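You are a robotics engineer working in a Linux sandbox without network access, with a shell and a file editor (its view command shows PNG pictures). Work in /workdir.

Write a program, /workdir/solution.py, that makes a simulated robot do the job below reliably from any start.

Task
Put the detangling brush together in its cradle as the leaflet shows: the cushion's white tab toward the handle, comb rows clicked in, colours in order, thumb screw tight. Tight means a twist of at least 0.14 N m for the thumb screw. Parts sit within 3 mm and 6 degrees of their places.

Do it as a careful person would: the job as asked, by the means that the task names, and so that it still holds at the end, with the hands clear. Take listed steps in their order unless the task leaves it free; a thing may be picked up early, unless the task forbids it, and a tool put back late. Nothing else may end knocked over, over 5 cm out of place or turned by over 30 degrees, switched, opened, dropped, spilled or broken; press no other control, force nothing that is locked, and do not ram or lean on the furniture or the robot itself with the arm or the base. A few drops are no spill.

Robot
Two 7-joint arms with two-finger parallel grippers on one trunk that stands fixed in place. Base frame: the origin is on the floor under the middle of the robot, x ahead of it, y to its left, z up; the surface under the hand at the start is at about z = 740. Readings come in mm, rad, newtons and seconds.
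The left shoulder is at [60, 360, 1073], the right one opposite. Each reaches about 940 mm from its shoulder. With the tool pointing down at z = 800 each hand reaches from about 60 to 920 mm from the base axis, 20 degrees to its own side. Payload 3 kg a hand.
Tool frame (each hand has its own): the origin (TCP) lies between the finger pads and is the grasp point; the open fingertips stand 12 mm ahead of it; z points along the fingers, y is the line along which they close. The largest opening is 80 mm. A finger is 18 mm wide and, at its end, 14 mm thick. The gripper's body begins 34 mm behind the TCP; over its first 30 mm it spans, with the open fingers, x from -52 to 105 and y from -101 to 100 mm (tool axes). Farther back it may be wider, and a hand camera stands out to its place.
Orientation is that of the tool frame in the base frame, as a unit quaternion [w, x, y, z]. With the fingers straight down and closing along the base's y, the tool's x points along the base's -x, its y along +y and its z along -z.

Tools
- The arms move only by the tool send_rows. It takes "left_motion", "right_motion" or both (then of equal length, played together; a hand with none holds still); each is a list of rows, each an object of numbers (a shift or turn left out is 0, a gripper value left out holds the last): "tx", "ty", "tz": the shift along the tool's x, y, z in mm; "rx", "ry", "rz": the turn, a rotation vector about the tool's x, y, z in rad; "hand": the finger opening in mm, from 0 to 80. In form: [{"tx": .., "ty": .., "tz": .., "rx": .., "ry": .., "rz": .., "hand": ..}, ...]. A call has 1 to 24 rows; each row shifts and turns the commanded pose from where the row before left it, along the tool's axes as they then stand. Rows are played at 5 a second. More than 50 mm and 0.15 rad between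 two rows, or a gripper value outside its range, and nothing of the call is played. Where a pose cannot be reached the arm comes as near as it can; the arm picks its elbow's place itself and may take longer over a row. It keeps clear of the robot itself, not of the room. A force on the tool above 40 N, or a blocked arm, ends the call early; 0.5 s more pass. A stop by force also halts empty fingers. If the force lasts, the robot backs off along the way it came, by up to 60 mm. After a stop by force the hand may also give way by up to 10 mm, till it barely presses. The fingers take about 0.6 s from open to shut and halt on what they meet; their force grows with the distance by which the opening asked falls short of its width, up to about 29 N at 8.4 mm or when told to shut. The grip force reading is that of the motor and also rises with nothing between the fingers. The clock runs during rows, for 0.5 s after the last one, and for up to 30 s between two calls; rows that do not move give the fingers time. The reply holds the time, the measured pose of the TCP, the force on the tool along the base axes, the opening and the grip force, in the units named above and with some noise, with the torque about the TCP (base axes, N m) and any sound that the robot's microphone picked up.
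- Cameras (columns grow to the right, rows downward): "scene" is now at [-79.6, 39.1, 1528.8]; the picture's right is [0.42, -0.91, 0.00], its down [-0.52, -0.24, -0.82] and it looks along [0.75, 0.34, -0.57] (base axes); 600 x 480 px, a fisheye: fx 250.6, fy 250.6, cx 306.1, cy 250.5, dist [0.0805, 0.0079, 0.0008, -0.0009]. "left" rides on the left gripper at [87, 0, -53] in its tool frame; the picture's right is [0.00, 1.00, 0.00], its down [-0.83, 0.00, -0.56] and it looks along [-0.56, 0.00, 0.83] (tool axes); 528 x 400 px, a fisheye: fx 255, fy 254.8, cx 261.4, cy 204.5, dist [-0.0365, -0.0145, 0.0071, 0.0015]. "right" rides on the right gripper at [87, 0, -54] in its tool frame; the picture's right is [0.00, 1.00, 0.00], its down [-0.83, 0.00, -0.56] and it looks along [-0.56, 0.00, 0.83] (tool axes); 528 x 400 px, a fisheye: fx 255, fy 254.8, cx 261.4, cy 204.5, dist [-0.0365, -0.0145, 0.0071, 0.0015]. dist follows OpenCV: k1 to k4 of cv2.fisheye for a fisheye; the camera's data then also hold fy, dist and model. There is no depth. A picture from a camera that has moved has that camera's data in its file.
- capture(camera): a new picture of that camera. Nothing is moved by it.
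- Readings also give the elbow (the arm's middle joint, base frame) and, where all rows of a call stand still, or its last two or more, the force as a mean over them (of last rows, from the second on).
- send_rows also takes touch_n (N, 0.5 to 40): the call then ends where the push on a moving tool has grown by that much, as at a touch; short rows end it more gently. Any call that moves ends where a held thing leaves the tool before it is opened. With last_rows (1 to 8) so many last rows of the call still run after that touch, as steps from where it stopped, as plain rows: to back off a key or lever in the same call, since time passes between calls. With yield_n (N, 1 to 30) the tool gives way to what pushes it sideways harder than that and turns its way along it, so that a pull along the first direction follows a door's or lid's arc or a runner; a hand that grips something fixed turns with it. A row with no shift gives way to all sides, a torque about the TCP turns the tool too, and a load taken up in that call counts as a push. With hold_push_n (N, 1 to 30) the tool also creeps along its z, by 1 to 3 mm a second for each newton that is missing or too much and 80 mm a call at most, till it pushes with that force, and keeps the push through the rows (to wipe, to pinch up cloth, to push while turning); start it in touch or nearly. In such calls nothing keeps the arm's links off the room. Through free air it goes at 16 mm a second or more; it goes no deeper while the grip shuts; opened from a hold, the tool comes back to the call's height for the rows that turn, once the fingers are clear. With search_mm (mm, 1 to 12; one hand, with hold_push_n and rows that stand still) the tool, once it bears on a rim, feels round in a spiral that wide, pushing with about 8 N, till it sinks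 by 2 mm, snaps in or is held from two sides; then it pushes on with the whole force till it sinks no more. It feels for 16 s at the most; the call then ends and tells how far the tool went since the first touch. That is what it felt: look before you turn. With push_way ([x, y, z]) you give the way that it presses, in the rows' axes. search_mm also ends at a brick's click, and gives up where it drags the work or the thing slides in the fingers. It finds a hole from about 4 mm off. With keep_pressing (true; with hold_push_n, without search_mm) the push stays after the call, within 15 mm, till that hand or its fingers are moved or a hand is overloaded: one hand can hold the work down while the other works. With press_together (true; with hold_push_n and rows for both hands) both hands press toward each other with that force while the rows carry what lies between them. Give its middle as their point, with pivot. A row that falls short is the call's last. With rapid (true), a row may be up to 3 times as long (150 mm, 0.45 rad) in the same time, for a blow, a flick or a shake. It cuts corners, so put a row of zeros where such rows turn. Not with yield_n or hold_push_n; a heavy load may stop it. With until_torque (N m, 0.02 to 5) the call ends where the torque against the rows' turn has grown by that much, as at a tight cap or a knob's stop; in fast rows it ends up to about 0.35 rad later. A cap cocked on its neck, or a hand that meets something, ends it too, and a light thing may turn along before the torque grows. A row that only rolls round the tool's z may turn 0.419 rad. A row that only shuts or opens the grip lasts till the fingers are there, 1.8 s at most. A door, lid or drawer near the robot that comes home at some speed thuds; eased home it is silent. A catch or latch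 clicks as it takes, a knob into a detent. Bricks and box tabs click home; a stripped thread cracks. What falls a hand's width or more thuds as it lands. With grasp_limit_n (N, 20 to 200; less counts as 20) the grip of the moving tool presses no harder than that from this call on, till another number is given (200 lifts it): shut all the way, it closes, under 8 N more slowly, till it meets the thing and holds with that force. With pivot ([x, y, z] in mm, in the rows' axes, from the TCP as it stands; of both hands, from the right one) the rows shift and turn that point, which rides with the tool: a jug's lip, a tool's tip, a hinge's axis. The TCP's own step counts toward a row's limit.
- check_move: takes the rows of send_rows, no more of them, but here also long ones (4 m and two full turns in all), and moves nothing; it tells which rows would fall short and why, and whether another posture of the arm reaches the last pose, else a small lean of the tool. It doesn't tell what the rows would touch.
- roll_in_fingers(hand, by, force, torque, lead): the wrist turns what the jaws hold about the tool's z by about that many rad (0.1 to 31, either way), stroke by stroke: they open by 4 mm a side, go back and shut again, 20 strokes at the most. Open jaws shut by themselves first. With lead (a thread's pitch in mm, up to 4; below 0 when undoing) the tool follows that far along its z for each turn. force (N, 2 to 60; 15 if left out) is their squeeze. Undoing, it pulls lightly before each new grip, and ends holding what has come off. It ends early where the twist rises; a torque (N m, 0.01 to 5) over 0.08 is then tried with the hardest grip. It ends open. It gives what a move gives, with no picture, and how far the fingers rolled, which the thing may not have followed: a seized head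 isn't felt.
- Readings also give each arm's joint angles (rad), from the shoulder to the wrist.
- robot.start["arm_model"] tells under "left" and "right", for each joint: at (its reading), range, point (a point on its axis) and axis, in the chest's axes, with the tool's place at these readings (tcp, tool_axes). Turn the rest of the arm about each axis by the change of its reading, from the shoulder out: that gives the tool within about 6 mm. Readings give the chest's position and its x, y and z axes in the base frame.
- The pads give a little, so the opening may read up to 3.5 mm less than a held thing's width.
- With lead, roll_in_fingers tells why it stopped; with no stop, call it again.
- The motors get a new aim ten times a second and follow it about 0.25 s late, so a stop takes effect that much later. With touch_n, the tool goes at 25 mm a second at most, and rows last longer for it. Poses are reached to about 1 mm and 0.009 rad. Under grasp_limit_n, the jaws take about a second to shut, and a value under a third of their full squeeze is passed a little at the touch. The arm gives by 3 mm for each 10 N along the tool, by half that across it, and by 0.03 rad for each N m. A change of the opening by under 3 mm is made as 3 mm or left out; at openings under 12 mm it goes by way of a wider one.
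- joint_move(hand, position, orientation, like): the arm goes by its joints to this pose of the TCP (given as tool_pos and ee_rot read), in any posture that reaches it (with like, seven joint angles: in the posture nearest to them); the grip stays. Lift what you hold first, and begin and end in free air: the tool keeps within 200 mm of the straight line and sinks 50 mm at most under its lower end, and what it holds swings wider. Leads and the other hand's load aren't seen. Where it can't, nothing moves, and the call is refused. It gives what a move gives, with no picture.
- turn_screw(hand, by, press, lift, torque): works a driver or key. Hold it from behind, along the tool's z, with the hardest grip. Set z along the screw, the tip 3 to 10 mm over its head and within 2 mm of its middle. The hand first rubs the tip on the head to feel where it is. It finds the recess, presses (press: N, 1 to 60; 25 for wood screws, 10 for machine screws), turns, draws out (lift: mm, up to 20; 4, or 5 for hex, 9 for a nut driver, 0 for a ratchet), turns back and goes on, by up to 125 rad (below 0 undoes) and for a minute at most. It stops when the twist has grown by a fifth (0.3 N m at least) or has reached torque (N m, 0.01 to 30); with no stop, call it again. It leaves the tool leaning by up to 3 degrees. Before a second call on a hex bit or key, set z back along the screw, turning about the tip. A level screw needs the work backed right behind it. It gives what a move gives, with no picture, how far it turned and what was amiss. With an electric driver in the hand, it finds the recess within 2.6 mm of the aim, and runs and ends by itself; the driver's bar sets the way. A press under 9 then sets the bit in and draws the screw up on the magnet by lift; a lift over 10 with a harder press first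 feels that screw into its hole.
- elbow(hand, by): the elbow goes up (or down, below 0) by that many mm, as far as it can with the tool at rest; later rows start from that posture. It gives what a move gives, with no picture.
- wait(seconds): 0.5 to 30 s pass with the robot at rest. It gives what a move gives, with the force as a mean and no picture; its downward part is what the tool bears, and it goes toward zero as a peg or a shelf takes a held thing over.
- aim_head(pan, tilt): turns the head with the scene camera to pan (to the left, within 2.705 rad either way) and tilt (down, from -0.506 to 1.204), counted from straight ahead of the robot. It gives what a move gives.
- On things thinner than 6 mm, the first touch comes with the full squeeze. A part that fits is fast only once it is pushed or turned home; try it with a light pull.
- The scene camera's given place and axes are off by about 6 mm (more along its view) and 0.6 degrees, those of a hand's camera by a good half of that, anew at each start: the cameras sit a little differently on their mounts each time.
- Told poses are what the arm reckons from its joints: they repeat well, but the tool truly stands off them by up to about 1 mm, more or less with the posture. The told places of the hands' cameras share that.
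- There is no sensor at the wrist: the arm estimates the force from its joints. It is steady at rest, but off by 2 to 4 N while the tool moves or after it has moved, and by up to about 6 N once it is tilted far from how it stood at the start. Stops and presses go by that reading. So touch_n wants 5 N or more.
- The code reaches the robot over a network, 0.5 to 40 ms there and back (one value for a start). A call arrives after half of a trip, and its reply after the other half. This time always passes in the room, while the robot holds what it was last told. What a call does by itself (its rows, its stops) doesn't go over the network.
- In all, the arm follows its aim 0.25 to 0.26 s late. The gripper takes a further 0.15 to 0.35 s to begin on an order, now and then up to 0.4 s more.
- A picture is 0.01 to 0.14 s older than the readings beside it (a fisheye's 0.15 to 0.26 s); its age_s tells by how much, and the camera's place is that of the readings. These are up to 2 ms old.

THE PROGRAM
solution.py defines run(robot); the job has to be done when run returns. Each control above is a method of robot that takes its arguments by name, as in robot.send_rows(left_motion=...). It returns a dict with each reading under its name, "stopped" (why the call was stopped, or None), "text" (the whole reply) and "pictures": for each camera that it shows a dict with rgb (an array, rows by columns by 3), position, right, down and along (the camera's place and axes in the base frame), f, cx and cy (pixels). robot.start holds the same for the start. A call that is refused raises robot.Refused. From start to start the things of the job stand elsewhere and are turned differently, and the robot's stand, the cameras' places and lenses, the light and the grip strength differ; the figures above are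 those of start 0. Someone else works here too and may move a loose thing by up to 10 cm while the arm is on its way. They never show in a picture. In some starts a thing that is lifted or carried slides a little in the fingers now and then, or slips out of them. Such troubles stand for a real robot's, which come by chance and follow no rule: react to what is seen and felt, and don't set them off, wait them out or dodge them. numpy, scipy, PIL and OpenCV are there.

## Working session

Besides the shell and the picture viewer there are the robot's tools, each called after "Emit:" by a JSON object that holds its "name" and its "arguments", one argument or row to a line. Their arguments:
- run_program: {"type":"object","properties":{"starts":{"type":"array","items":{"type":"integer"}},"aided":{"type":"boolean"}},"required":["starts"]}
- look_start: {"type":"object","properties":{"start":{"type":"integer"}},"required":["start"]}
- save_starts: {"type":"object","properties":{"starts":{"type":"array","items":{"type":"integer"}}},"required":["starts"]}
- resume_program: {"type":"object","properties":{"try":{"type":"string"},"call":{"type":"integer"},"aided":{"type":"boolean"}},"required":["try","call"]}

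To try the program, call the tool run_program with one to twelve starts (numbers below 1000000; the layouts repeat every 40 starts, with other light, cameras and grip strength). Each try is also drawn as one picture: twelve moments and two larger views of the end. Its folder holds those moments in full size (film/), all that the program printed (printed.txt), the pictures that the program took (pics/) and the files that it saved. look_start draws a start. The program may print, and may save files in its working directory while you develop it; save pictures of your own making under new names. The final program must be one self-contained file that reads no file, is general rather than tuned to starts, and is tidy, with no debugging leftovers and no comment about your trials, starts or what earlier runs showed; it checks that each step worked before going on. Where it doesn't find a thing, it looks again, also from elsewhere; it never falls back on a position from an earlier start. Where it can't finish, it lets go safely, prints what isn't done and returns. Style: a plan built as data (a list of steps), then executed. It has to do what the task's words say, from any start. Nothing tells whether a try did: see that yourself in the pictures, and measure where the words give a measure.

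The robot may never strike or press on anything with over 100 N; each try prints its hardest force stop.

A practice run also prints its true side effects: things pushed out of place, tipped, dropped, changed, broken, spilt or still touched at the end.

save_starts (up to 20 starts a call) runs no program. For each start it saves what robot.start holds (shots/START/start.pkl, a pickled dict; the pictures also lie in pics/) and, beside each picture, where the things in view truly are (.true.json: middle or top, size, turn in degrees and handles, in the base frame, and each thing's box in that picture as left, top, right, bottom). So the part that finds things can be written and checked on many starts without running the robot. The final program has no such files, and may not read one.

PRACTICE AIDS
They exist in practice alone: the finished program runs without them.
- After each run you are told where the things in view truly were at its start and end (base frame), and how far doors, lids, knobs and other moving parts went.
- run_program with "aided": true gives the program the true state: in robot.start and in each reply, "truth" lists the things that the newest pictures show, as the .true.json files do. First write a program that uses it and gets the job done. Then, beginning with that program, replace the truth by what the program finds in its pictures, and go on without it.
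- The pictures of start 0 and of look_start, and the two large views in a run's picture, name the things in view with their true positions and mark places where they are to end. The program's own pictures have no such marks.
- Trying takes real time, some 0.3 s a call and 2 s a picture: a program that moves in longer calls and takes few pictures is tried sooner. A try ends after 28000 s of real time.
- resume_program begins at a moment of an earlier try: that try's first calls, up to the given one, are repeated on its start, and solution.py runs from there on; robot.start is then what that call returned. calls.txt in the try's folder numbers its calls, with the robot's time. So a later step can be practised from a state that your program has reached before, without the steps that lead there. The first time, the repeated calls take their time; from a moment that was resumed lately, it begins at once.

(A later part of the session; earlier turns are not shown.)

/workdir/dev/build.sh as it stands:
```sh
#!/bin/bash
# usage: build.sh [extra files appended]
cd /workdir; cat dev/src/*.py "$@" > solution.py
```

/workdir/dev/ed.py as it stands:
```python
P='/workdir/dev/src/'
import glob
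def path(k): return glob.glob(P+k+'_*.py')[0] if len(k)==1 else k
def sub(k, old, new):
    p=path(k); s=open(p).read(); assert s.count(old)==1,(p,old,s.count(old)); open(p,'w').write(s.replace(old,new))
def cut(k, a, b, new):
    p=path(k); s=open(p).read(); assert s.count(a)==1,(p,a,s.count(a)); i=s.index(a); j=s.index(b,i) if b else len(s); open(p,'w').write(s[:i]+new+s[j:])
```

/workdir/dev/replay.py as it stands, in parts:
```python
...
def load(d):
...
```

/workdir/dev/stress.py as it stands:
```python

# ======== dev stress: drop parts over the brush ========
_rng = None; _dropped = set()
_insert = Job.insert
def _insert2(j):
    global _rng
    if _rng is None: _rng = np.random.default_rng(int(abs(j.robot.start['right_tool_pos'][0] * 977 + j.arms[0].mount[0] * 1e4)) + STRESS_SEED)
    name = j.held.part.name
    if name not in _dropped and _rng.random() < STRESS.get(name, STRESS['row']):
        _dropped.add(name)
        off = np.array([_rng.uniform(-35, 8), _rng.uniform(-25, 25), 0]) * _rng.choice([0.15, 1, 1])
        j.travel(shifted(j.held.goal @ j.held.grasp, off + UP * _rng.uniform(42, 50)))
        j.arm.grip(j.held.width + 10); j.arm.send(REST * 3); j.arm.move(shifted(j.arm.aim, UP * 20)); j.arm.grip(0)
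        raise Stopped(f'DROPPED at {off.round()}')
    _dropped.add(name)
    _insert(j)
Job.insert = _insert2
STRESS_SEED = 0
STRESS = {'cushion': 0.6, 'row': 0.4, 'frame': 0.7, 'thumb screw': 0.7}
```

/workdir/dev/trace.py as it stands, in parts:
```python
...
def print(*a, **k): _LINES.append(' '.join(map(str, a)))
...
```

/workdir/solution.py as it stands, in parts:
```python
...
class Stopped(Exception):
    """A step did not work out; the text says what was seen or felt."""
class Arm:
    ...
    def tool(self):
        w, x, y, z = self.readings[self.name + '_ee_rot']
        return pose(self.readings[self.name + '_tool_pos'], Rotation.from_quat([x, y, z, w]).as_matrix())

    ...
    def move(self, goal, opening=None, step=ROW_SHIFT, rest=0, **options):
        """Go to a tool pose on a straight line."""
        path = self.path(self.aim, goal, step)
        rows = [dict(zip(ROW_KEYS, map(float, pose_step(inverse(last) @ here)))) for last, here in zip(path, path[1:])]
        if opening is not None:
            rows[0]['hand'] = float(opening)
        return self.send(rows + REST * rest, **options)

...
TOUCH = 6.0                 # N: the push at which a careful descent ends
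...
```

Emit:
{"name": "run_program", "arguments": {
  "starts": [136,130,82,45,77,49,142,143,144,145],
  "aided": true
}}

```text
start 136: the program ran to its end; ended at 1369 s after 674 calls; force stops 0; side effects: none; picture: runs/036_start136/film.png
truly, at the start (base frame, mm): brush cushion middle [473.0, 54.0, 746.0], turned -86.0 degrees; brush frame middle [749.0, 111.0, 744.0], turned 105.0 degrees; red comb row middle [654.0, -212.0, 744.0], turned 6.0 degrees; orange comb row middle [652.0, 97.0, 744.0], turned -16.0 degrees; yellow comb row middle [768.0, -226.0, 744.0], turned 107.0 degrees; green comb row middle [671.0, 23.0, 745.0], turned 165.0 degrees; blue comb row middle [786.0, -11.0, 744.0], turned 115.0 degrees; thumb screw middle [721.0, -23.0, 755.0], turned -97.0 degrees; thumb nut middle [566.0, -372.0, 747.0], turned -90.0 degrees; thumb nut middle [626.0, -372.0, 747.0], turned -90.0 degrees; brush back middle [591.0, -88.0, 755.0], turned -90.0 degrees; crank middle [723.0, -363.0, 759.0], turned -5.0 degrees; mill stand middle [631.0, -502.0, 810.0], turned -90.0 degrees; hair towel middle [701.0, 339.0, 761.0], its own corners [[778.0, 415.0, 743.0], [710.0, 358.0, 743.0], [563.0, 393.0, 778.0], [666.0, 217.0, 746.0]], 28% lying open; bridge bar middle [746.0, -502.0, 745.0], turned -87.0 degrees
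truly, at the end (base frame, mm): brush cushion middle [591.0, -34.0, 763.0], turned -90.0 degrees; brush frame middle [591.0, -44.0, 766.0], turned -91.0 degrees; red comb row middle [592.0, 0.0, 777.0], turned -91.0 degrees; orange comb row middle [592.0, -16.0, 777.0], turned -91.0 degrees; yellow comb row middle [591.0, -32.0, 777.0], turned 89.0 degrees; green comb row middle [591.0, -48.0, 777.0], turned -90.0 degrees; blue comb row middle [591.0, -64.0, 777.0], turned -91.0 degrees; thumb screw middle [591.0, -95.0, 769.0], turned -136.0 degrees; thumb nut middle [566.0, -372.0, 747.0], turned -90.0 degrees; mill stand middle [631.0, -502.0, 810.0], turned -90.0 degrees; thumb nut middle [626.0, -372.0, 747.0], turned -90.0 degrees; coarse sieve middle [566.0, -652.0, 753.0], turned -90.0 degrees
TIGHT 2 troubles

start 130: the program ran to its end; ended at 1445 s after 720 calls; force stops 0; side effects: none; picture: runs/036_start130/film.png
truly, at the start (base frame, mm): brush cushion middle [787.0, -78.0, 746.0], turned -104.0 degrees; brush frame middle [665.0, 30.0, 744.0], turned 1.0 degrees; red comb row middle [630.0, 40.0, 747.0], turned -97.0 degrees; orange comb row middle [484.0, -172.0, 744.0], turned -37.0 degrees; yellow comb row middle [773.0, 65.0, 744.0], turned -158.0 degrees; green comb row middle [465.0, -100.0, 744.0], turned -40.0 degrees; blue comb row middle [648.0, 91.0, 744.0], turned -44.0 degrees; thumb screw middle [603.0, -363.0, 751.0], turned 173.0 degrees; brush back middle [591.0, -188.0, 755.0], turned -90.0 degrees; hair towel middle [702.0, 239.0, 761.0], its own corners [[778.0, 315.0, 743.0], [710.0, 258.0, 743.0], [563.0, 293.0, 778.0], [666.0, 117.0, 746.0]], 28% lying open; mini blender base middle [739.0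, 447.0, 782.0], turned -90.0 degrees; thumb nut middle [566.0, -472.0, 747.0], turned -90.0 degrees; thumb nut middle [626.0, -472.0, 747.0], turned -90.0 degrees; crank middle [723.0, -463.0, 759.0], turned -5.0 degrees; leaflet middle [924.0, 482.0, 873.0], turned -90.0 degrees
truly, at the end (base frame, mm): brush cushion middle [591.0, -135.0, 763.0], turned -90.0 degrees; brush frame middle [592.0, -145.0, 766.0], turned -91.0 degrees; red comb row middle [592.0, -100.0, 777.0], turned -90.0 degrees; orange comb row middle [591.0, -116.0, 777.0], turned -91.0 degrees; yellow comb row middle [591.0, -132.0, 777.0], turned -91.0 degrees; green comb row middle [591.0, -148.0, 777.0], turned -91.0 degrees; blue comb row middle [591.0, -164.0, 777.0], turned -90.0 degrees; thumb screw middle [591.0, -196.0, 769.0], turned -114.0 degrees; thumb nut middle [566.0, -472.0, 747.0], turned -90.0 degrees; thumb nut middle [626.0, -472.0, 747.0], turned -90.0 degrees; mill stand middle [631.0, -602.0, 810.0], turned -90.0 degrees
TIGHT 2 troubles

start 82: the program ran to its end; ended at 1422 s after 711 calls; force stops 0; side effects: none; picture: runs/036_start82/film.png
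truly, at the start (base frame, mm): brush cushion middle [471.0, 33.0, 746.0], turned 148.0 degrees; brush frame middle [647.0, 121.0, 744.0], turned -9.0 degrees; red comb row middle [587.0, -254.0, 744.0], turned 30.0 degrees; orange comb row middle [741.0, -251.0, 744.0], turned -175.0 degrees; yellow comb row middle [772.0, 148.0, 744.0], turned -171.0 degrees; green comb row middle [628.0, 127.0, 747.0], turned -147.0 degrees; blue comb row middle [659.0, -151.0, 744.0], turned -163.0 degrees; thumb screw middle [783.0, 1.0, 751.0], turned -97.0 degrees; thumb nut middle [626.0, -372.0, 747.0], turned -90.0 degrees; thumb nut middle [566.0, -372.0, 747.0], turned -90.0 degrees; crank middle [723.0, -363.0, 759.0], turned -5.0 degrees; mill stand middle [631.0, -502.0, 810.0], turned -90.0 degrees; hair towel middle [701.0, 339.0, 761.0], its own corners [[778.0, 415.0, 743.0], [710.0, 358.0, 743.0], [563.0, 393.0, 778.0], [666.0, 217.0, 746.0]], 28% lying open; bridge bar middle [746.0, -502.0, 745.0], turned -87.0 degrees; brush back middle [591.0, -88.0, 755.0], turned -90.0 degrees; coarse sieve middle [566.0, -652.0, 753.0], turned -90.0 degrees
truly, at the end (base frame, mm): brush cushion middle [591.0, -35.0, 763.0], turned -90.0 degrees; brush frame middle [590.0, -45.0, 766.0], turned -90.0 degrees; red comb row middle [591.0, -1.0, 777.0], turned -90.0 degrees; orange comb row middle [591.0, -17.0, 777.0], turned -90.0 degrees; yellow comb row middle [591.0, -33.0, 777.0], turned -90.0 degrees; green comb row middle [591.0, -49.0, 777.0], turned -91.0 degrees; blue comb row middle [591.0, -65.0, 777.0], turned -91.0 degrees; thumb screw middle [591.0, -96.0, 769.0], turned -136.0 degrees; thumb nut middle [566.0, -372.0, 747.0], turned -90.0 degrees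; mill stand middle [631.0, -502.0, 810.0], turned -90.0 degrees; thumb nut middle [626.0, -372.0, 747.0], turned -90.0 degrees; coarse sieve middle [566.0, -652.0, 753.0], turned -90.0 degrees
TIGHT 1 troubles

start 45: the program ran to its end; ended at 1347 s after 663 calls; force stops 0; side effects: none; picture: runs/036_start45/film.png
truly, at the start (base frame, mm): brush cushion middle [404.0, 174.0, 746.0], turned -143.0 degrees; brush frame middle [678.0, 206.0, 744.0], turned -1.0 degrees; red comb row middle [692.0, -199.0, 744.0], turned 35.0 degrees; orange comb row middle [644.0, 32.0, 748.0], turned -15.0 degrees; yellow comb row middle [740.0, 153.0, 744.0], turned 59.0 degrees; green comb row middle [751.0, -24.0, 747.0], turned 0.0 degrees; blue comb row middle [701.0, 275.0, 744.0], turned 158.0 degrees; thumb screw middle [690.0, -71.0, 751.0], turned -170.0 degrees; hair towel middle [701.0, 439.0, 761.0], its own corners [[778.0, 515.0, 743.0], [710.0, 458.0, 743.0], [563.0, 493.0, 778.0], [666.0, 317.0, 746.0]], 28% lying open; thumb nut middle [566.0, -272.0, 747.0], turned -90.0 degrees; thumb nut middle [626.0, -272.0, 747.0], turned -90.0 degrees; crank middle [723.0, -263.0, 759.0], turned -5.0 degrees; brush back middle [591.0, 12.0, 755.0], turned -90.0 degrees; mill stand middle [631.0, -402.0, 810.0], turned -90.0 degrees; bridge bar middle [746.0, -402.0, 745.0], turned -87.0 degrees
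truly, at the end (base frame, mm): brush cushion middle [592.0, 67.0, 763.0], turned -90.0 degrees; brush frame middle [592.0, 57.0, 766.0], turned -90.0 degrees; red comb row middle [592.0, 101.0, 777.0], turned -90.0 degrees; orange comb row middle [592.0, 85.0, 777.0], turned -90.0 degrees; yellow comb row middle [592.0, 69.0, 777.0], turned -90.0 degrees; green comb row middle [592.0, 53.0, 777.0], turned -90.0 degrees; blue comb row middle [592.0, 37.0, 777.0], turned -90.0 degrees; thumb screw middle [591.0, 5.0, 769.0], turned -126.0 degrees; coarse sieve middle [566.0, -552.0, 753.0], turned -90.0 degrees; mill stand middle [631.0, -402.0, 810.0], turned -90.0 degrees; thumb nut middle [566.0, -272.0, 747.0], turned -90.0 degrees; fine sieve middle [656.0, -552.0, 753.0], turned -90.0 degrees; thumb nut middle [626.0, -272.0, 747.0], turned -90.0 degrees
TIGHT 1 troubles

start 77: the program ran to its end; ended at 1358 s after 677 calls; force stops 0; side effects: none; picture: runs/036_start77/film.png
truly, at the start (base frame, mm): brush cushion middle [631.0, 69.0, 746.0], turned -52.0 degrees; brush frame middle [755.0, 78.0, 744.0], turned 122.0 degrees; red comb row middle [405.0, 78.0, 744.0], turned 135.0 degrees; orange comb row middle [782.0, -102.0, 744.0], turned 24.0 degrees; yellow comb row middle [725.0, -236.0, 744.0], turned -132.0 degrees; green comb row middle [644.0, -296.0, 744.0], turned 60.0 degrees; blue comb row middle [753.0, -312.0, 744.0], turned -154.0 degrees; thumb screw middle [747.0, -176.0, 751.0], turned 171.0 degrees; hair towel middle [702.0, 289.0, 761.0], its own corners [[778.0, 365.0, 743.0], [710.0, 308.0, 743.0], [563.0, 343.0, 778.0], [666.0, 167.0, 746.0]], 28% lying open; thumb nut middle [626.0, -422.0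, 747.0], turned -90.0 degrees; thumb nut middle [566.0, -422.0, 747.0], turned -90.0 degrees; crank middle [723.0, -413.0, 759.0], turned -5.0 degrees; brush back middle [591.0, -138.0, 755.0], turned -90.0 degrees; mill stand middle [631.0, -552.0, 810.0], turned -90.0 degrees; mini blender base middle [739.0, 497.0, 782.0], turned -90.0 degrees; leaflet middle [933.0, -82.0, 873.0], turned -90.0 degrees
truly, at the end (base frame, mm): brush cushion middle [592.0, -83.0, 763.0], turned -90.0 degrees; brush frame middle [593.0, -93.0, 766.0], turned -90.0 degrees; red comb row middle [592.0, -49.0, 777.0], turned -89.0 degrees; orange comb row middle [592.0, -65.0, 777.0], turned -89.0 degrees; yellow comb row middle [592.0, -81.0, 777.0], turned -90.0 degrees; green comb row middle [592.0, -97.0, 777.0], turned -90.0 degrees; blue comb row middle [592.0, -113.0, 777.0], turned -90.0 degrees; thumb screw middle [592.0, -145.0, 769.0], turned -121.0 degrees; thumb nut middle [566.0, -422.0, 747.0], turned -90.0 degrees; thumb nut middle [626.0, -422.0, 747.0], turned -90.0 degrees; mill stand middle [631.0, -552.0, 810.0], turned -90.0 degrees
TIGHT 2 troubles

start 49: the program ran to its end; ended at 1400 s after 694 calls; force stops 0; side effects: none; picture: runs/036_start49/film.png
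truly, at the start (base frame, mm): brush cushion middle [514.0, 123.0, 746.0], turned 104.0 degrees; brush frame middle [680.0, 107.0, 744.0], turned -20.0 degrees; red comb row middle [768.0, -159.0, 744.0], turned -155.0 degrees; orange comb row middle [786.0, 92.0, 744.0], turned -91.0 degrees; yellow comb row middle [534.0, -95.0, 748.0], turned 157.0 degrees; green comb row middle [772.0, -91.0, 744.0], turned 150.0 degrees; blue comb row middle [657.0, -20.0, 744.0], turned 147.0 degrees; thumb screw middle [780.0, -15.0, 751.0], turned 141.0 degrees; hair towel middle [702.0, 339.0, 761.0], its own corners [[778.0, 415.0, 743.0], [710.0, 358.0, 743.0], [563.0, 393.0, 778.0], [666.0, 216.0, 746.0]], 28% lying open; thumb nut middle [626.0, -372.0, 747.0], turned -90.0 degrees; thumb nut middle [566.0, -372.0, 747.0], turned -90.0 degrees; crank middle [723.0, -364.0, 759.0], turned -5.0 degrees; brush back middle [591.0, -88.0, 755.0], turned -90.0 degrees; mill stand middle [631.0, -502.0, 810.0], turned -90.0 degrees; bridge bar middle [746.0, -502.0, 745.0], turned -87.0 degrees; mini blender base middle [739.0, 547.0, 782.0], turned -90.0 degrees
truly, at the end (base frame, mm): brush cushion middle [592.0, -34.0, 763.0], turned -90.0 degrees; brush frame middle [592.0, -44.0, 766.0], turned -90.0 degrees; red comb row middle [592.0, 0.0, 777.0], turned -90.0 degrees; orange comb row middle [592.0, -16.0, 777.0], turned -91.0 degrees; yellow comb row middle [592.0, -32.0, 777.0], turned -90.0 degrees; green comb row middle [592.0, -48.0, 777.0], turned -89.0 degrees; blue comb row middle [592.0, -64.0, 777.0], turned -91.0 degrees; thumb screw middle [591.0, -96.0, 769.0], turned -92.0 degrees; thumb nut middle [566.0, -372.0, 747.0], turned -90.0 degrees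; mill stand middle [631.0, -502.0, 810.0], turned -90.0 degrees; thumb nut middle [626.0, -372.0, 747.0], turned -90.0 degrees; coarse sieve middle [566.0, -652.0, 753.0], turned -90.0 degrees
TIGHT 2 troubles

start 142: the program ran to its end; ended at 1266 s after 650 calls; force stops 0; side effects: none; picture: runs/036_start142/film.png
truly, at the start (base frame, mm): brush cushion middle [425.0, 163.0, 746.0], turned -159.0 degrees; brush frame middle [727.0, 250.0, 744.0], turned -163.0 degrees; red comb row middle [463.0, 13.0, 744.0], turned 164.0 degrees; orange comb row middle [666.0, -19.0, 744.0], turned -173.0 degrees; yellow comb row middle [783.0, -68.0, 744.0], turned 9.0 degrees; green comb row middle [796.0, 148.0, 744.0], turned 4.0 degrees; blue comb row middle [654.0, -189.0, 744.0], turned 145.0 degrees; thumb screw middle [562.0, -139.0, 751.0], turned 123.0 degrees; thumb nut middle [566.0, -272.0, 747.0], turned -90.0 degrees; brush back middle [591.0, 12.0, 755.0], turned -90.0 degrees; thumb nut middle [626.0, -272.0, 747.0], turned -90.0 degrees; mill stand middle [631.0, -402.0, 810.0], turned -90.0 degrees; crank middle [723.0, -263.0, 759.0], turned -5.0 degrees; hair towel middle [701.0, 439.0, 761.0], its own corners [[778.0, 515.0, 743.0], [710.0, 458.0, 743.0], [563.0, 493.0, 778.0], [666.0, 317.0, 746.0]], 28% lying open; bridge bar middle [746.0, -402.0, 745.0], turned -87.0 degrees; coarse sieve middle [566.0, -552.0, 753.0], turned -90.0 degrees
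truly, at the end (base frame, mm): brush cushion middle [592.0, 67.0, 763.0], turned -90.0 degrees; brush frame middle [592.0, 57.0, 766.0], turned -90.0 degrees; red comb row middle [592.0, 101.0, 777.0], turned -90.0 degrees; orange comb row middle [592.0, 85.0, 777.0], turned -90.0 degrees; yellow comb row middle [592.0, 69.0, 777.0], turned -90.0 degrees; green comb row middle [592.0, 53.0, 777.0], turned -91.0 degrees; blue comb row middle [592.0, 37.0, 777.0], turned -90.0 degrees; thumb screw middle [591.0, 5.0, 769.0], turned -127.0 degrees; coarse sieve middle [566.0, -552.0, 753.0], turned -90.0 degrees; mill stand middle [631.0, -402.0, 810.0], turned -90.0 degrees; thumb nut middle [566.0, -272.0, 747.0], turned -90.0 degrees; fine sieve middle [656.0, -552.0, 753.0], turned -90.0 degrees; thumb nut middle [626.0, -272.0, 747.0], turned -90.0 degrees
TIGHT 0 troubles

start 143: the program ran to its end; ended at 1342 s after 662 calls; force stops 0; side effects: none; picture: runs/036_start143/film.png
truly, at the start (base frame, mm): brush cushion middle [513.0, 195.0, 746.0], turned -40.0 degrees; brush frame middle [673.0, 176.0, 744.0], turned 12.0 degrees; red comb row middle [658.0, -222.0, 744.0], turned -4.0 degrees; orange comb row middle [747.0, 81.0, 747.0], turned 0.0 degrees; yellow comb row middle [776.0, 163.0, 744.0], turned 103.0 degrees; green comb row middle [446.0, -46.0, 744.0], turned 23.0 degrees; blue comb row middle [679.0, 17.0, 745.0], turned 177.0 degrees; thumb screw middle [788.0, 0.0, 751.0], turned -6.0 degrees; thumb nut middle [566.0, -322.0, 747.0], turned -90.0 degrees; brush back middle [591.0, -38.0, 755.0], turned -90.0 degrees; thumb nut middle [626.0, -322.0, 747.0], turned -90.0 degrees; crank middle [723.0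, -314.0, 759.0], turned -5.0 degrees; mill stand middle [631.0, -452.0, 810.0], turned -90.0 degrees; hair towel middle [702.0, 389.0, 761.0], its own corners [[778.0, 465.0, 743.0], [710.0, 408.0, 743.0], [563.0, 443.0, 778.0], [666.0, 266.0, 746.0]], 28% lying open
truly, at the end (base frame, mm): brush cushion middle [591.0, 15.0, 763.0], turned -90.0 degrees; brush frame middle [592.0, 6.0, 766.0], turned -90.0 degrees; red comb row middle [592.0, 50.0, 777.0], turned -90.0 degrees; orange comb row middle [592.0, 34.0, 777.0], turned -90.0 degrees; yellow comb row middle [591.0, 18.0, 777.0], turned -90.0 degrees; green comb row middle [591.0, 2.0, 777.0], turned -90.0 degrees; blue comb row middle [591.0, -14.0, 777.0], turned -91.0 degrees; thumb screw middle [591.0, -46.0, 769.0], turned -130.0 degrees; thumb nut middle [566.0, -322.0, 747.0], turned -90.0 degrees; coarse sieve middle [566.0, -602.0, 753.0], turned -90.0 degrees; mill stand middle [631.0, -452.0, 810.0], turned -90.0 degrees; thumb nut middle [626.0, -322.0, 747.0], turned -90.0 degrees
TIGHT 1 troubles

start 144: the program ran to its end; ended at 1275 s after 633 calls; force stops 0; side effects: none; picture: runs/036_start144/film.png
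truly, at the start (base frame, mm): brush cushion middle [501.0, 42.0, 746.0], turned -69.0 degrees; brush frame middle [797.0, 161.0, 744.0], turned 114.0 degrees; red comb row middle [710.0, -121.0, 744.0], turned -39.0 degrees; orange comb row middle [816.0, -224.0, 744.0], turned -67.0 degrees; yellow comb row middle [705.0, -202.0, 744.0], turned -126.0 degrees; green comb row middle [780.0, -149.0, 744.0], turned -157.0 degrees; blue comb row middle [679.0, 206.0, 744.0], turned -165.0 degrees; thumb screw middle [761.0, -6.0, 755.0], turned 159.0 degrees; hair towel middle [752.0, 389.0, 761.0], its own corners [[828.0, 465.0, 743.0], [760.0, 408.0, 743.0], [613.0, 443.0, 778.0], [716.0, 266.0, 746.0]], 28% lying open; thumb nut middle [616.0, -322.0, 747.0], turned -90.0 degrees; brush back middle [641.0, -38.0, 755.0], turned -90.0 degrees; thumb nut middle [676.0, -322.0, 747.0], turned -90.0 degrees
truly, at the end (base frame, mm): brush cushion middle [642.0, 16.0, 763.0], turned -90.0 degrees; brush frame middle [642.0, 6.0, 766.0], turned -91.0 degrees; red comb row middle [642.0, 50.0, 777.0], turned -90.0 degrees; orange comb row middle [642.0, 34.0, 777.0], turned -90.0 degrees; yellow comb row middle [642.0, 18.0, 777.0], turned -90.0 degrees; green comb row middle [642.0, 2.0, 777.0], turned -91.0 degrees; blue comb row middle [642.0, -14.0, 777.0], turned -89.0 degrees; thumb screw middle [641.0, -46.0, 769.0], turned -136.0 degrees; thumb nut middle [616.0, -322.0, 747.0], turned -90.0 degrees; coarse sieve middle [616.0, -602.0, 753.0], turned -90.0 degrees; mill stand middle [681.0, -452.0, 810.0], turned -90.0 degrees
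TIGHT 0 troubles

start 145: the program ran to its end; ended at 1326 s after 679 calls; force stops 0; side effects: none; picture: runs/036_start145/film.png
truly, at the start (base frame, mm): brush cushion middle [409.0, 97.0, 746.0], turned -79.0 degrees; brush frame middle [725.0, 241.0, 744.0], turned -16.0 degrees; red comb row middle [789.0, 18.0, 744.0], turned 78.0 degrees; orange comb row middle [684.0, 205.0, 747.0], turned -65.0 degrees; yellow comb row middle [585.0, -205.0, 744.0], turned -57.0 degrees; green comb row middle [667.0, -119.0, 744.0], turned -75.0 degrees; blue comb row middle [761.0, 154.0, 744.0], turned -10.0 degrees; thumb screw middle [751.0, -91.0, 751.0], turned -81.0 degrees; brush back middle [591.0, 12.0, 755.0], turned -90.0 degrees; thumb nut middle [566.0, -272.0, 747.0], turned -90.0 degrees; thumb nut middle [626.0, -272.0, 747.0], turned -90.0 degrees; crank middle [723.0, -263.0, 759.0], turned -5.0 degrees; hair towel middle [701.0, 439.0, 761.0], its own corners [[778.0, 515.0, 743.0], [710.0, 458.0, 743.0], [563.0, 493.0, 778.0], [666.0, 317.0, 746.0]], 28% lying open; mill stand middle [631.0, -402.0, 810.0], turned -90.0 degrees; bridge bar middle [746.0, -402.0, 745.0], turned -87.0 degrees
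truly, at the end (base frame, mm): brush cushion middle [591.0, 66.0, 763.0], turned -91.0 degrees; brush frame middle [591.0, 56.0, 766.0], turned -91.0 degrees; red comb row middle [591.0, 100.0, 777.0], turned -91.0 degrees; orange comb row middle [591.0, 84.0, 777.0], turned -90.0 degrees; yellow comb row middle [591.0, 68.0, 777.0], turned -90.0 degrees; green comb row middle [591.0, 52.0, 777.0], turned -91.0 degrees; blue comb row middle [591.0, 36.0, 777.0], turned -91.0 degrees; thumb screw middle [591.0, 5.0, 769.0], turned -98.0 degrees; coarse sieve middle [566.0, -552.0, 753.0], turned -90.0 degrees; mill stand middle [631.0, -402.0, 810.0], turned -90.0 degrees; thumb nut middle [566.0, -272.0, 747.0], turned -90.0 degrees; fine sieve middle [656.0, -552.0, 753.0], turned -90.0 degrees; thumb nut middle [626.0, -272.0, 747.0], turned -90.0 degrees
TIGHT 0 troubles
```

```bash
cd /workdir && for d in runs/036_*; do echo "== $d"; grep -v '^[# ]' $d/trace.txt | grep -v '^The brush\|^END'; grep -A14 'bias' $d/trace.txt | grep -E 'bias|enters|search_mm|sits' | cut -c1-160; done
```

```text
== runs/036_start130
click the red comb row in: the right arm was stopped: stopped in row 7 (right hand): the held thing left the tool; the commanded pose is now the measured one
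lay the frame on: the frame has slid in the fingers
   bias [ 1.01 -0.47]
   #544 enters -> (0, 0) z 6.1
   #546 enters -> (1, 0) z 6.5
   #548 enters -> (-1, 0) z 4.0
   #550 enters -> (0, 1) z 4.3
   #558 sits -> True frame [ 591.8 -145.1  766.2] r0/0  err [ 0.8 -0.1  0.2] ttilt 0
== runs/036_start136
click the yellow comb row in: the right arm was stopped: stopped in row 17 (right hand): the held thing left the tool; the commanded pose is now the measured one
click the blue comb row in: the right arm was stopped: stopped in row 22 (right hand): the held thing left the tool; the commanded pose is now the measured one
   bias [ 1.26 -0.34]
   #497 enters -> (0, 0) z 6.2
   #499 enters -> (1, 0) z 6.6
   #507 sits -> True frame [590.9 -43.8 766.8] r0/0  err [-1.1  1.2  0.8] ttilt 0
== runs/036_start142
   bias [-1.22  0.64]
   #475 sits -> True frame [591.2  56.1 766.3] r0/0  err [-0.8 -0.9  0.3] ttilt 0
== runs/036_start143
click the green comb row in: the right arm was stopped: stopped in row 9 (right hand): the force on the tool changed by as much as was asked; the commanded pose now lies on the row's line, as far along as the tool got
   bias [ 0.33 -1.23]
   #491 sits -> True frame [590.9   6.2 766. ] r0/0  err [ 0.9  0.2 -0. ] ttilt 0
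   #546 sits -> True thumb screw [591.4 -46.9 774.1] r0/90  err [0.4 0.1 1.1] ttilt 0
== runs/036_start144
   bias [0.14 1.5 ]
   #457 enters -> (0, 0) z 5.3
   #459 enters -> (1, 0) z 6.7
   #461 enters -> (-1, 0) z 4.3
   #463 enters -> (0, 1) z 7.0
   #471 sits -> True frame [641.9   7.1 766.1] r0/0  err [-0.1  1.1  0.1] ttilt 0
== runs/036_start145
   bias [1.19 0.01]
   #509 sits -> True frame [590.5  57.2 765.7] r0/0  err [-1.5  2.2 -0.3] ttilt 0
   #550 enters -> (1, 0) z 10.6
   #552 enters -> (2.5, 0) z 10.7
== runs/036_start45
tighten the thumb screw: the right arm was stopped: stopped in row 12 (right hand): the force on the tool changed by as much as was asked; the commanded pose now lies on the row's line, as far along as the tool got
   bias [ 0.68 -1.26]
   #472 enters -> (0, 0) z 4.3
   #480 sits -> True frame [589.7  55.3 766.1] r0/0  err [ 0.7 -0.7  0.1] ttilt 0
== runs/036_start49
click the red comb row in: the red row has slid in the fingers
click the yellow comb row in: the yellow row has slid in the fingers
   bias [-1.48 -0.13]
   #510 enters -> (0, 0) z 5.5
   #518 sits -> True frame [593.7 -43.7 766.3] r0/0  err [ 1.7 -0.7  0.3] ttilt 0
== runs/036_start77
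click the orange comb row in: the right arm was stopped: stopped in row 3 (right hand): the held thing left the tool; the commanded pose is now the measured one
click the green comb row in: the right arm was stopped: stopped in row 18 (right hand): the held thing left the tool; the commanded pose is now the measured one
   bias [-0.45 -1.04]
   #506 sits -> True frame [591.3 -95.3 766.1] r0/0  err [ 0.3 -0.3  0.1] ttilt 0
   #552 enters -> (1, 0) z 9.4
== runs/036_start82
put the cushion in, tab toward the handle: the cushion did not go home
   bias [0.1  1.15]
   #540 enters -> (0, 0) z 5.3
   #542 enters -> (1, 0) z 5.9
   #550 sits -> True frame [591.  -43.7 765.8] r0/0  err [-2.  -0.7 -0.2] ttilt 0
```

```bash
cd /workdir && grep -B8 -A10 'was stopped: stopped in row 9' runs/036_start143/trace.txt | cut -c1-260; echo ======; grep -B8 -A10 'was stopped: stopped in row 12' runs/036_start45/trace.txt | cut -c1-260; echo ======; grep -B34 -A24 'did not go home' runs/036_start82/trace.txt | cut -c1-240
```

```text
   #317 pick -> op 36.1
#323 t541 approach tip right w36.5 m5.0 lean 51 green row [ 420.3 -111.2  744.1] r0/0  err [ 0.3 -0.2  0.1] ttilt 90
   #333 pick -> op 36.0
      #338 send_rows {'touch_n': 6.0} [426.7, -121.0, 759.3] F [0.2, -2.5, 1.8] op 36.0 ['stopped in row 10 (right hand): TOUCH']
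#340 t569 approach fit right w36.5 m5.0 lean 0 green row [ 420.3 -111.2  756.3] r1/0  err [-1.7  1.8 -0.7] ttilt 0
   #349 pick -> op 35.9
   #353 sight: inhand [-0.78  0.26 -0.17] [0.1 0.7 0. ] back [-0.05 -0.24] seat [-0.2   0.53] home [590.7  -0.2 783.4]
      #355 send_rows {'touch_n': 6.0} [591.3, -0.6, 801.7] F [-0.3, -1.2, -0.1] op 35.9 ['stopped in row 9 (right hand): TOUCH']
click the green comb row in: the right arm was stopped: stopped in row 9 (right hand): the force on the tool changed by as much as was asked; the commanded pose now lies on the row's line, as far along as the tool got
#355 t589 lay_back op 35.9 held True
#364 t607 approach fit right w36.5 m5.0 lean 0 green row [ 420.2 -111.5  756.3] r1/0  err [ 0.2  1.5 -0.7] ttilt 0
   #372 pick -> op 35.9
   #376 sight: inhand [-1.37 -0.06 -0.25] [ 0.3  1.6 -0.1] back [0.03 0.1 ] seat [0.02 0.5 ] home [590.8  -1.  782.8]
   #380 sight: inhand [ 0.09 -0.22 -0.74] [ 0.2  0.5 -0.3] back [-0.07  0.31] seat [0.03 0.37] home [590.9  -0.4 782.1]
      #382 send_rows {'touch_n': 6.0} [591.3, -0.3, 784.9] F [-1.0, -2.2, 2.8] op 35.9 ['stopped in row 14 (right hand): TOUCH']
      #383 send_rows {'hold_push_n': 24.0} [591.9, 0.3, 783.3] F [-7.9, -7.4, 24.3] op 35.9 ['heard: snap']
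   #388 sits -> True green row [591.8   4.3 776.2] r1/0  err [-0.2  1.3 -0.8] ttilt 0
   #396 inspect -> blue row [678.8  18.3 745.9] r0/7 ov 0.91 sup 0.75 nv3 err [-0.2  1.3  0.9] ttilt 85
#396 t656 approach shift right w36.5 m5.0 lean 0 blue row [678.8  18.3 745.9] r0/7 ov 0.91 sup 0.75 nv3 err [-0.2  1.3  0.9] ttilt 85
======
   #525 sight: inhand [0.61 0.29 0.64] [-0.1 -2.3  0. ] back [-0.28 -0.97] seat [-0. -0.] home [590.3  -5.2 788.8]
      #527 send_rows {'touch_n': 6.0} [590.3, -6.0, 789.2] F [4.5, -3.1, 0.3] op 20.6 ['stopped in row 16 (right hand): TOUCH']
      #528 send_rows {'hold_push_n': 6.0} [590.4, -5.9, 789.1] F [2.9, -3.6, 6.8] op 20.6 []
   #533 sits -> True thumb screw [591.9   4.4 774.2] r0/90  err [0.9 0.4 1.2] ttilt 0
#533 t895 tighten 
      #537 send_rows {'touch_n': 6.0} [591.9, 4.6, 799.3] F [-0.4, -1.2, 0.3] op 0.0 ['stopped in row 8 (right hand): TOUCH']
   #538 screw_gap -> 5.3 thumb screw [591.9   4.4 774.2] r0/90  err [0.9 0.4 1.2] ttilt 0
      #540 send_rows {'touch_n': 6.0} [592.0, 4.5, 794.3] F [0.3, -2.3, 0.7] op 33.1 ['stopped in row 12 (right hand): TOUCH']
tighten the thumb screw: the right arm was stopped: stopped in row 12 (right hand): the force on the tool changed by as much as was asked; the commanded pose now lies on the row's line, as far along as the tool got
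#540 t907 lay_back op 33.1 held False
#545 t916 tighten 
      #549 send_rows {'touch_n': 6.0} [593.4, 4.8, 799.0] F [-1.1, -3.4, 0.5] op 0.0 ['stopped in row 7 (right hand): TOUCH']
   #550 screw_gap -> 5.0 thumb screw [591.9   4.4 774.2] r0/90  err [ 0.9 -0.6  1.2] ttilt 0
      #640 roll_in_fingers {'hand': 'right', 'by': 0.8726646259971648, 'force': 15, 'torque': 0.18, 'lead': 1.0} [591.2, 4.0, 785.5] F [0.5, -0.9, 0.7] op 33.1 ['fingers rolled: 0.209', 'strokes: 2', 'stopped: the twist at the wrist rose to the torque asked fo
      #642 roll_in_fingers {'hand': 'right', 'by': 0.8726646259971648, 'force': 15, 'torque': 0.22, 'lead': 1.0} [591.3, 4.2, 786.2] F [-1.1, -2.3, -0.5] op 33.9 ['fingers rolled: 0.035', 'strokes: 2', 'stopped: the twist at the wrist rose to the torque asked 
      #652 send_rows {'touch_n': 6.0} [592.2, 4.7, 794.4] F [-0.9, -2.3, 0.9] op 0.0 ['stopped in row 13 (right hand): TOUCH']
   #653 screw_gap -> 0.4 thumb screw [591.9   4.4 774.2] r0/90  err [ 0.9 -0.6  5.2] ttilt 0
   #653 tighten -> tight
   #659 sits -> True red row [592.  101.  776.4] r1/0  err [-0.  -0.  -0.6] ttilt 0
======
     blue row [ 658.3 -151.2  743.9] r0/0 ov 0.68 sup 0.43 nv3 err [-0.7 -0.2 -0.1] ttilt 90
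     frame [645.9 121.3 743.8] r0/0 ov 0.77 sup 0.94 nv3 err [-1.1  0.3 -0.2] ttilt 0
     thumb screw [782.4   1.  750.2] r0/0 ov 0.71 sup 0.72 nv3 err [-0.6 -0.  -0.8] ttilt 90
   #71 inspect -> cushion [469.8  31.9 745.9] r0/0 ov 0.75 sup 0.88 nv3 err [-1.2 -1.1 -0.1] ttilt 0
#71 t111 approach fit right w41 m5.0 lean 0 cushion [469.8  31.9 745.9] r0/0 ov 0.75 sup 0.88 nv3 err [-1.2 -1.1 -0.1] ttilt 0
   #78 pick -> op 38.1
   #82 sight: inhand [0.06 0.75 0.43] [-0.1 -0.2 -0.2] back [-0.19 -0.16] seat [0. 0.] home [590.6 -32.2 776.3]
   #86 sight: inhand [-0.34 -0.21 -0.08] [-0.1  0.  -0. ] back [-0.02  0.01] seat [0. 0.] home [590.4 -31.8 776.3]
      #88 send_rows {'touch_n': 6.0} [590.2, -32.1, 784.8] F [1.0, 2.6, 1.8] op 0.0 ['stopped in row 1 (right hand): the held thing left the tool']
   #88 enters -> (0, 0) z 8.5
      #90 send_rows {'touch_n': 6.0} [590.7, -32.7, 780.5] F [1.6, 0.9, 2.7] op 0.0 ['stopped in row 8 (right hand): TOUCH']
   #90 enters -> (1, 0) z 4.2
      #92 send_rows {'touch_n': 6.0} [590.2, -30.8, 780.9] F [1.7, 1.6, 4.0] op 0.0 ['stopped in row 7 (right hand): TOUCH']
   #92 enters -> (-1, 0) z 4.6
      #94 send_rows {'touch_n': 6.0} [591.1, -32.7, 780.6] F [-1.0, 2.7, 3.1] op 0.0 ['stopped in row 8 (right hand): TOUCH']
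   #94 enters -> (0, 1) z 4.3
      #96 send_rows {'touch_n': 6.0} [589.4, -31.3, 781.0] F [1.2, 1.7, 2.5] op 0.0 ['stopped in row 8 (right hand): TOUCH']
   #96 enters -> (0, -1) z 4.7
      #98 send_rows {'touch_n': 6.0} [592.0, -32.9, 780.8] F [2.0, 1.2, 2.9] op 0.0 ['stopped in row 7 (right hand): TOUCH']
   #98 enters -> (1, 1) z 4.5
      #100 send_rows {'touch_n': 6.0} [589.0, -31.0, 780.8] F [-1.5, 1.7, 2.0] op 0.0 ['stopped in row 8 (right hand): TOUCH']
   #100 enters -> (-1, -1) z 4.5
      #102 send_rows {'touch_n': 6.0} [589.2, -32.7, 780.8] F [-0.4, 2.1, 1.3] op 0.0 ['stopped in row 8 (right hand): TOUCH']
   #102 enters -> (1, -1) z 4.5
      #104 send_rows {'touch_n': 6.0} [591.2, -30.6, 780.9] F [-1.3, 1.5, 2.7] op 0.0 ['stopped in row 8 (right hand): TOUCH']
   #104 enters -> (-1, 1) z 4.6
      #106 send_rows {'touch_n': 6.0} [590.6, -34.1, 781.0] F [0.8, 1.6, 3.3] op 0.0 ['stopped in row 7 (right hand): TOUCH']
   #106 enters -> (2, 0) z 4.7
      #108 send_rows {'touch_n': 6.0} [590.2, -30.1, 780.6] F [-1.3, 2.2, 4.1] op 0.0 ['stopped in row 6 (right hand): TOUCH']
   #108 enters -> (-2, 0) z 4.3
      #110 send_rows {'touch_n': 6.0} [590.5, -31.5, 781.0] F [0.6, 1.5, 2.6] op 0.0 ['stopped in row 8 (right hand): TOUCH']
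   #110 enters -> (0, 0) z 4.7
      #111 send_rows {'hold_push_n': 10.0, 'search_mm': 3} [586.9, -30.6, 780.5] F [1.1, -3.1, 12.5] op 0.0 ['the right tool went since the first touch: [-3.6, 0.9, 0.0]']
      #112 send_rows {'hold_push_n': 20.0} [586.9, -30.4, 780.3] F [-1.5, -7.0, 19.8] op 0.0 []
put the cushion in, tab toward the handle: the cushion did not go home
#112 t189 lay_back op 0.0 held True
#118 t198 seek cushion
   #121 seek -> cushion [588.9 -34.5 762.5] r0/1 ov 0.64 sup 0.87 nv1 err [-1.1 -0.5 -0.5] ttilt 0
   #127 inspect -> cushion [589.1 -34.3 762.8] r0/0 ov 0.71 sup 0.80 nv2 err [-0.9 -0.3 -0.2] ttilt 0
#127 t211 approach fit right w41 m5.0 lean 0 cushion [589.1 -34.3 762.8] r0/0 ov 0.71 sup 0.80 nv2 err [-0.9 -0.3 -0.2] ttilt 0
   #134 pick -> op 38.1
   #138 sight: inhand [ 0.54  0.66 -0.12] [-0.6 -0.1 -0.4] back [-0.53  0.55] seat [0. 0.] home [589.9 -32.1 776. ]
   #142 sight: inhand [-0.15  0.15  0.21] [ 0.  0. -0.] back [-0.1   0.12] seat [0. 0.] home [589.9 -31.9 776.2]
      #145 send_rows {'hold_push_n': 10.0} [590.5, -31.2, 776.0] F [-0.6, 1.0, 9.7] op 38.1 []
   #150 sits -> True cushion [589.4 -34.4 762.9] r0/0  err [-1.6 -0.4 -0.1] ttilt 0
   #156 inspect -> red row [ 586.6 -254.3  743.9] r0/0 ov 0.88 sup 0.78 nv3 err [-0.4 -0.3 -0.1] ttilt 90
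#156 t256 approach shift right w36.5 m5.0 lean 0 red row [ 586.6 -254.3  743.9] r0/0 ov 0.88 sup 0.78 nv3 err [-0.4 -0.3 -0.1] ttilt 90
   #163 pick -> op 36.0
      #167 send_rows {'touch_n': 6.0} [420.6, -164.6, 753.0] F [0.5, 1.1, 3.9] op 36.0 ['stopped in row 14 (right hand): TOUCH']
#169 t282 approach tip right w36.5 m5.0 lean 51 red row [ 419.4 -161.9  743.9] r0/0  err [-0.6 -0.9 -0.1] ttilt 90
   #179 pick -> op 36.0
      #184 send_rows {'touch_n': 6.0} [421.8, -172.1, 758.0] F [0.1, 1.2, 1.2] op 36.0 ['stopped in row 13 (right hand): TOUCH']
#186 t310 approach fit right w36.5 m5.0 lean 0 red row [ 419.4 -161.9  756.1] r1/0  err [-0.6  0.1 -0.9] ttilt 0
   #195 pick -> op 35.7
   #199 sight: inhand [-1.7  -0.14 -0.37] [ 0.4  4.  -0.1] back [-0.07 -0.1 ] seat [-0.34  0.34] home [590.1  -2.4 782.9]
   #203 sight: inhand [0.63 0.23 0.16] [ 0.1 -1.8  0.3] back [0.21 0.08] seat [-0.21  0.41] home [590.2  -2.5 783. ]
      #205 send_rows {'touch_n': 6.0} [591.4, -2.7, 784.2] F [1.0, 1.5, 3.5] op 35.7 ['stopped in row 15 (right hand): TOUCH']
      #206 send_rows {'hold_push_n': 24.0} [591.7, -1.8, 782.4] F [-5.7, -1.5, 24.8] op 35.7 ['heard: snap']
   #211 sits -> True red row [590.6   0.7 776.1] r1/0  err [-1.4 -0.3 -0.9] ttilt 0
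```

```bash
cd /workdir && cat runs/*/trace.txt | grep 'left the tool' | grep send_rows | sed -E 's/.*send_rows (\{[^}]*\}).*/\1/' | sort | uniq -c; grep -h 'survey ->' runs/*/trace.txt | awk '{print $5}' | sort -n | awk '{a[NR]=$1} END {print NR, a[1], a[2], a[3], a[int(NR/2)], a[NR-2], a[NR-1], a[NR]}'; grep 'left the tool' runs/*/trace.txt | grep send_rows | grep -v '{}' | cut -c1-220; cat runs/*/trace.txt | grep -v '^[# ]' | grep -v '^The brush\|^END' | sed -E 's/^[^:]*: //; s/(red|orange|yellow|green|blue) row/ROW/; s/row [0-9]+/row N/; s/; the commanded.*//; s/DROPPED.*/DROPPED/' | sort | uniq -c | sort -rn | head -40
```

```text
      9 {'touch_n': 6.0}
      8 {'touch_n': 8.0}
     82 {}
151 739.40 739.40 739.60 740.20 741.00 741.00 741.00
runs/019_start8/trace.txt:      #388 send_rows {'touch_n': 6.0} [422.6, -73.8, 768.2] F [1.0, 1.3, -1.6] op 26.2 ['stopped in row 2 (right hand): the held thing left the tool']
runs/020_start15/trace.txt:      #333 send_rows {'touch_n': 8.0} [423.6, -163.2, 768.4] F [-2.2, 0.9, -0.4] op 22.4 ['stopped in row 1 (right hand): the held thing left the tool']
runs/021_start25/trace.txt:      #289 send_rows {'touch_n': 8.0} [420.6, -63.6, 771.0] F [-0.8, -0.6, 0.8] op 26.4 ['stopped in row 17 (right hand): the held thing left the tool']
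runs/021_start27/trace.txt:      #202 send_rows {'touch_n': 8.0} [421.8, -272.3, 776.4] F [0.2, -0.4, 0.1] op 0.0 ['stopped in row 1 (right hand): the held thing left the tool']
runs/022_start23/trace.txt:      #362 send_rows {'touch_n': 6.0} [422.3, -191.5, 760.0] F [1.5, -1.1, 2.1] op 0.0 ['stopped in row 7 (left hand): the held thing left the tool']
runs/023_start77/trace.txt:      #321 send_rows {'touch_n': 6.0} [422.5, -215.0, 761.7] F [0.8, -0.2, -0.3] op 0.0 ['stopped in row 6 (right hand): the held thing left the tool']
runs/023_start79/trace.txt:      #522 send_rows {'touch_n': 6.0} [473.4, -103.7, 776.0] F [0.3, -0.3, 0.2] op 0.0 ['stopped in row 8 (right hand): the held thing left the tool']
runs/024_start45/trace.txt:      #424 send_rows {'touch_n': 8.0} [426.0, -67.5, 842.0] F [-1.3, 0.0, 0.5] op 14.2 ['heard: thud', 'stopped in row 6 (left hand): the held thing left the tool']
runs/026_start66/trace.txt:      #340 send_rows {'touch_n': 8.0} [422.2, -213.3, 768.0] F [1.5, -1.9, 0.3] op 25.8 ['stopped in row 1 (right hand): the held thing left the tool']
runs/027_start80/trace.txt:      #459 send_rows {'touch_n': 6.0} [423.1, -153.6, 769.6] F [-0.9, -0.2, 1.9] op 17.3 ['stopped in row 1 (right hand): the held thing left the tool']
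runs/029_start90/trace.txt:      #160 send_rows {'touch_n': 6.0} [421.8, -314.0, 767.5] F [-0.2, 1.4, 2.6] op 28.2 ['stopped in row 9 (right hand): the held thing left the tool']
runs/029_start92/trace.txt:      #224 send_rows {'touch_n': 8.0} [474.8, -172.3, 774.8] F [-1.5, 0.5, 0.3] op 26.2 ['stopped in row 1 (right hand): the held thing left the tool']
runs/029_start93/trace.txt:      #183 send_rows {'touch_n': 8.0} [422.6, -208.6, 782.0] F [-0.4, -1.5, 2.6] op 0.6 ['stopped in row 10 (right hand): the held thing left the tool']
runs/035_start127/trace.txt:      #349 send_rows {'touch_n': 6.0} [422.0, -164.4, 765.3] F [-0.6, 1.0, 0.2] op 19.8 ['stopped in row 6 (right hand): the held thing left the tool']
runs/035_start131/trace.txt:      #180 send_rows {'touch_n': 6.0} [421.9, -214.3, 761.1] F [1.3, -0.7, 2.1] op 0.0 ['stopped in row 6 (left hand): the held thing left the tool']
runs/035_start140/trace.txt:      #340 send_rows {'touch_n': 8.0} [419.7, -210.0, 782.0] F [-0.6, 0.5, 1.2] op 20.8 ['stopped in row 10 (right hand): the held thing left the tool']
runs/036_start82/trace.txt:      #88 send_rows {'touch_n': 6.0} [590.2, -32.1, 784.8] F [1.0, 2.6, 1.8] op 0.0 ['stopped in row 1 (right hand): the held thing left the tool']
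     74 the right arm was stopped: stopped in row N (right hand): the held thing left the tool
     45 DROPPED
     28 there is no room to take the ROW
     16 the left arm was stopped: stopped in row N (left hand): the held thing left the tool
     13 there is no room to take the cushion
     12 the right arm was stopped: stopped in row N (right hand): the force on the tool changed by as much as was asked
      9 the ROW has slid in the fingers
      8 the thumb screw was not seen
      8 the hand fell short of its pose
      7 the thumb screw did not get to its place
      7 not seen in place: frame
      6 there is no room to take the thumb screw
      6 there is no room to take the frame
      6 the frame has slid in the fingers
      5 the fingers met something at the thumb screw
      5 the cushion did not go home
      5 the ROW did not get to its place
      4 the thumb screw did not go home
      4 the fingers did not close on the cushion as expected
      3 the right arm was stopped: stopped in row N (right hand): the force on the tool passed its limit at 40 N (the readings are from after the stop)
      3 set the thumb screw in its hole; tighten the thumb screw
      2 the fingers met something at the ROW
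      2 the fingers did not close on the ROW as expected
      2 the cushion is not seen in its place
      2 the ROW did not click in
      2 lay the frame on; set the thumb screw in its hole; tighten the thumb screw
      2 click the blue comb row in; lay the frame on; set the thumb screw in its hole; tighten the thumb screw; look the brush over; take the hands away
      1 the left arm was stopped: stopped in row N (left hand): the force on the tool changed by as much as was asked
      1 the frame is not in the fingers as it was taken
      1 the frame did not go home
      1 the fingers did not close on the frame as expected
      1 the ROW is not in the fingers as it was taken
      1 the ROW does not sit in its place
      1 set the thumb screw in its hole; tighten the thumb screw; look the brush over; take the hands away
      1 put the cushion in, tab toward the handle; click the red comb row in; click the orange comb row in; click the yellow comb row in; click the green comb row in; click the blue comb row in; lay the frame on; set the thumb screw in its hole; tighten the thumb screw; look the brush over; take the hands away
      1 put the cushion in, tab toward the handle; click the red comb row in; click the orange comb row in; click the yellow comb row in; click the green comb row in; click the blue comb row in; lay the frame on; set the thumb screw in its hole; tighten the thumb screw; keep the comb rows clicked in; look the brush over; take the hands away
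      1 put the cushion in, tab toward the handle; click the red comb row in; click the orange comb row in; click the yellow comb row in; click the green comb row in; click the blue comb row in; lay the frame on; set the thumb screw in its hole; tighten the thumb screw
      1 not seen in place: ROW, frame
      1 look the brush over; take the hands away
      1 click the yellow comb row in; click the green comb row in; click the blue comb row in; lay the frame on; set the thumb screw in its hole; tighten the thumb screw
```

```bash
cd /workdir && cat > /tmp/e.py <<'EOF'
from ed import sub
sub('h', """        return self.arm.tool[2, 3] - goal[2, 3] if self.arm.move(goal, step=1, touch_n=TOUCH)['stopped'] else 0.0
""", """        stopped = self.arm.move(goal, step=1, touch_n=TOUCH)['stopped']
        if stopped and 'left the tool' in stopped:
            raise Stopped('the held part has slipped out of the fingers')
        return self.arm.tool[2, 3] - goal[2, 3] if stopped else 0.0
""")
EOF
./py /tmp/e.py && ./py - <<'EOF'
import pickle
L = pickle.load(open('runs/036_start82/log.pkl','rb'))
print(type(L[88][2]['stopped']), L[88][2]['stopped'])
EOF
dev/build.sh dev/trace.py dev/stress.py && python3 -m py_compile solution.py
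```

```text
<class 'str'> stopped in row 1 (right hand): the held thing left the tool; the commanded pose is now the measured one
```

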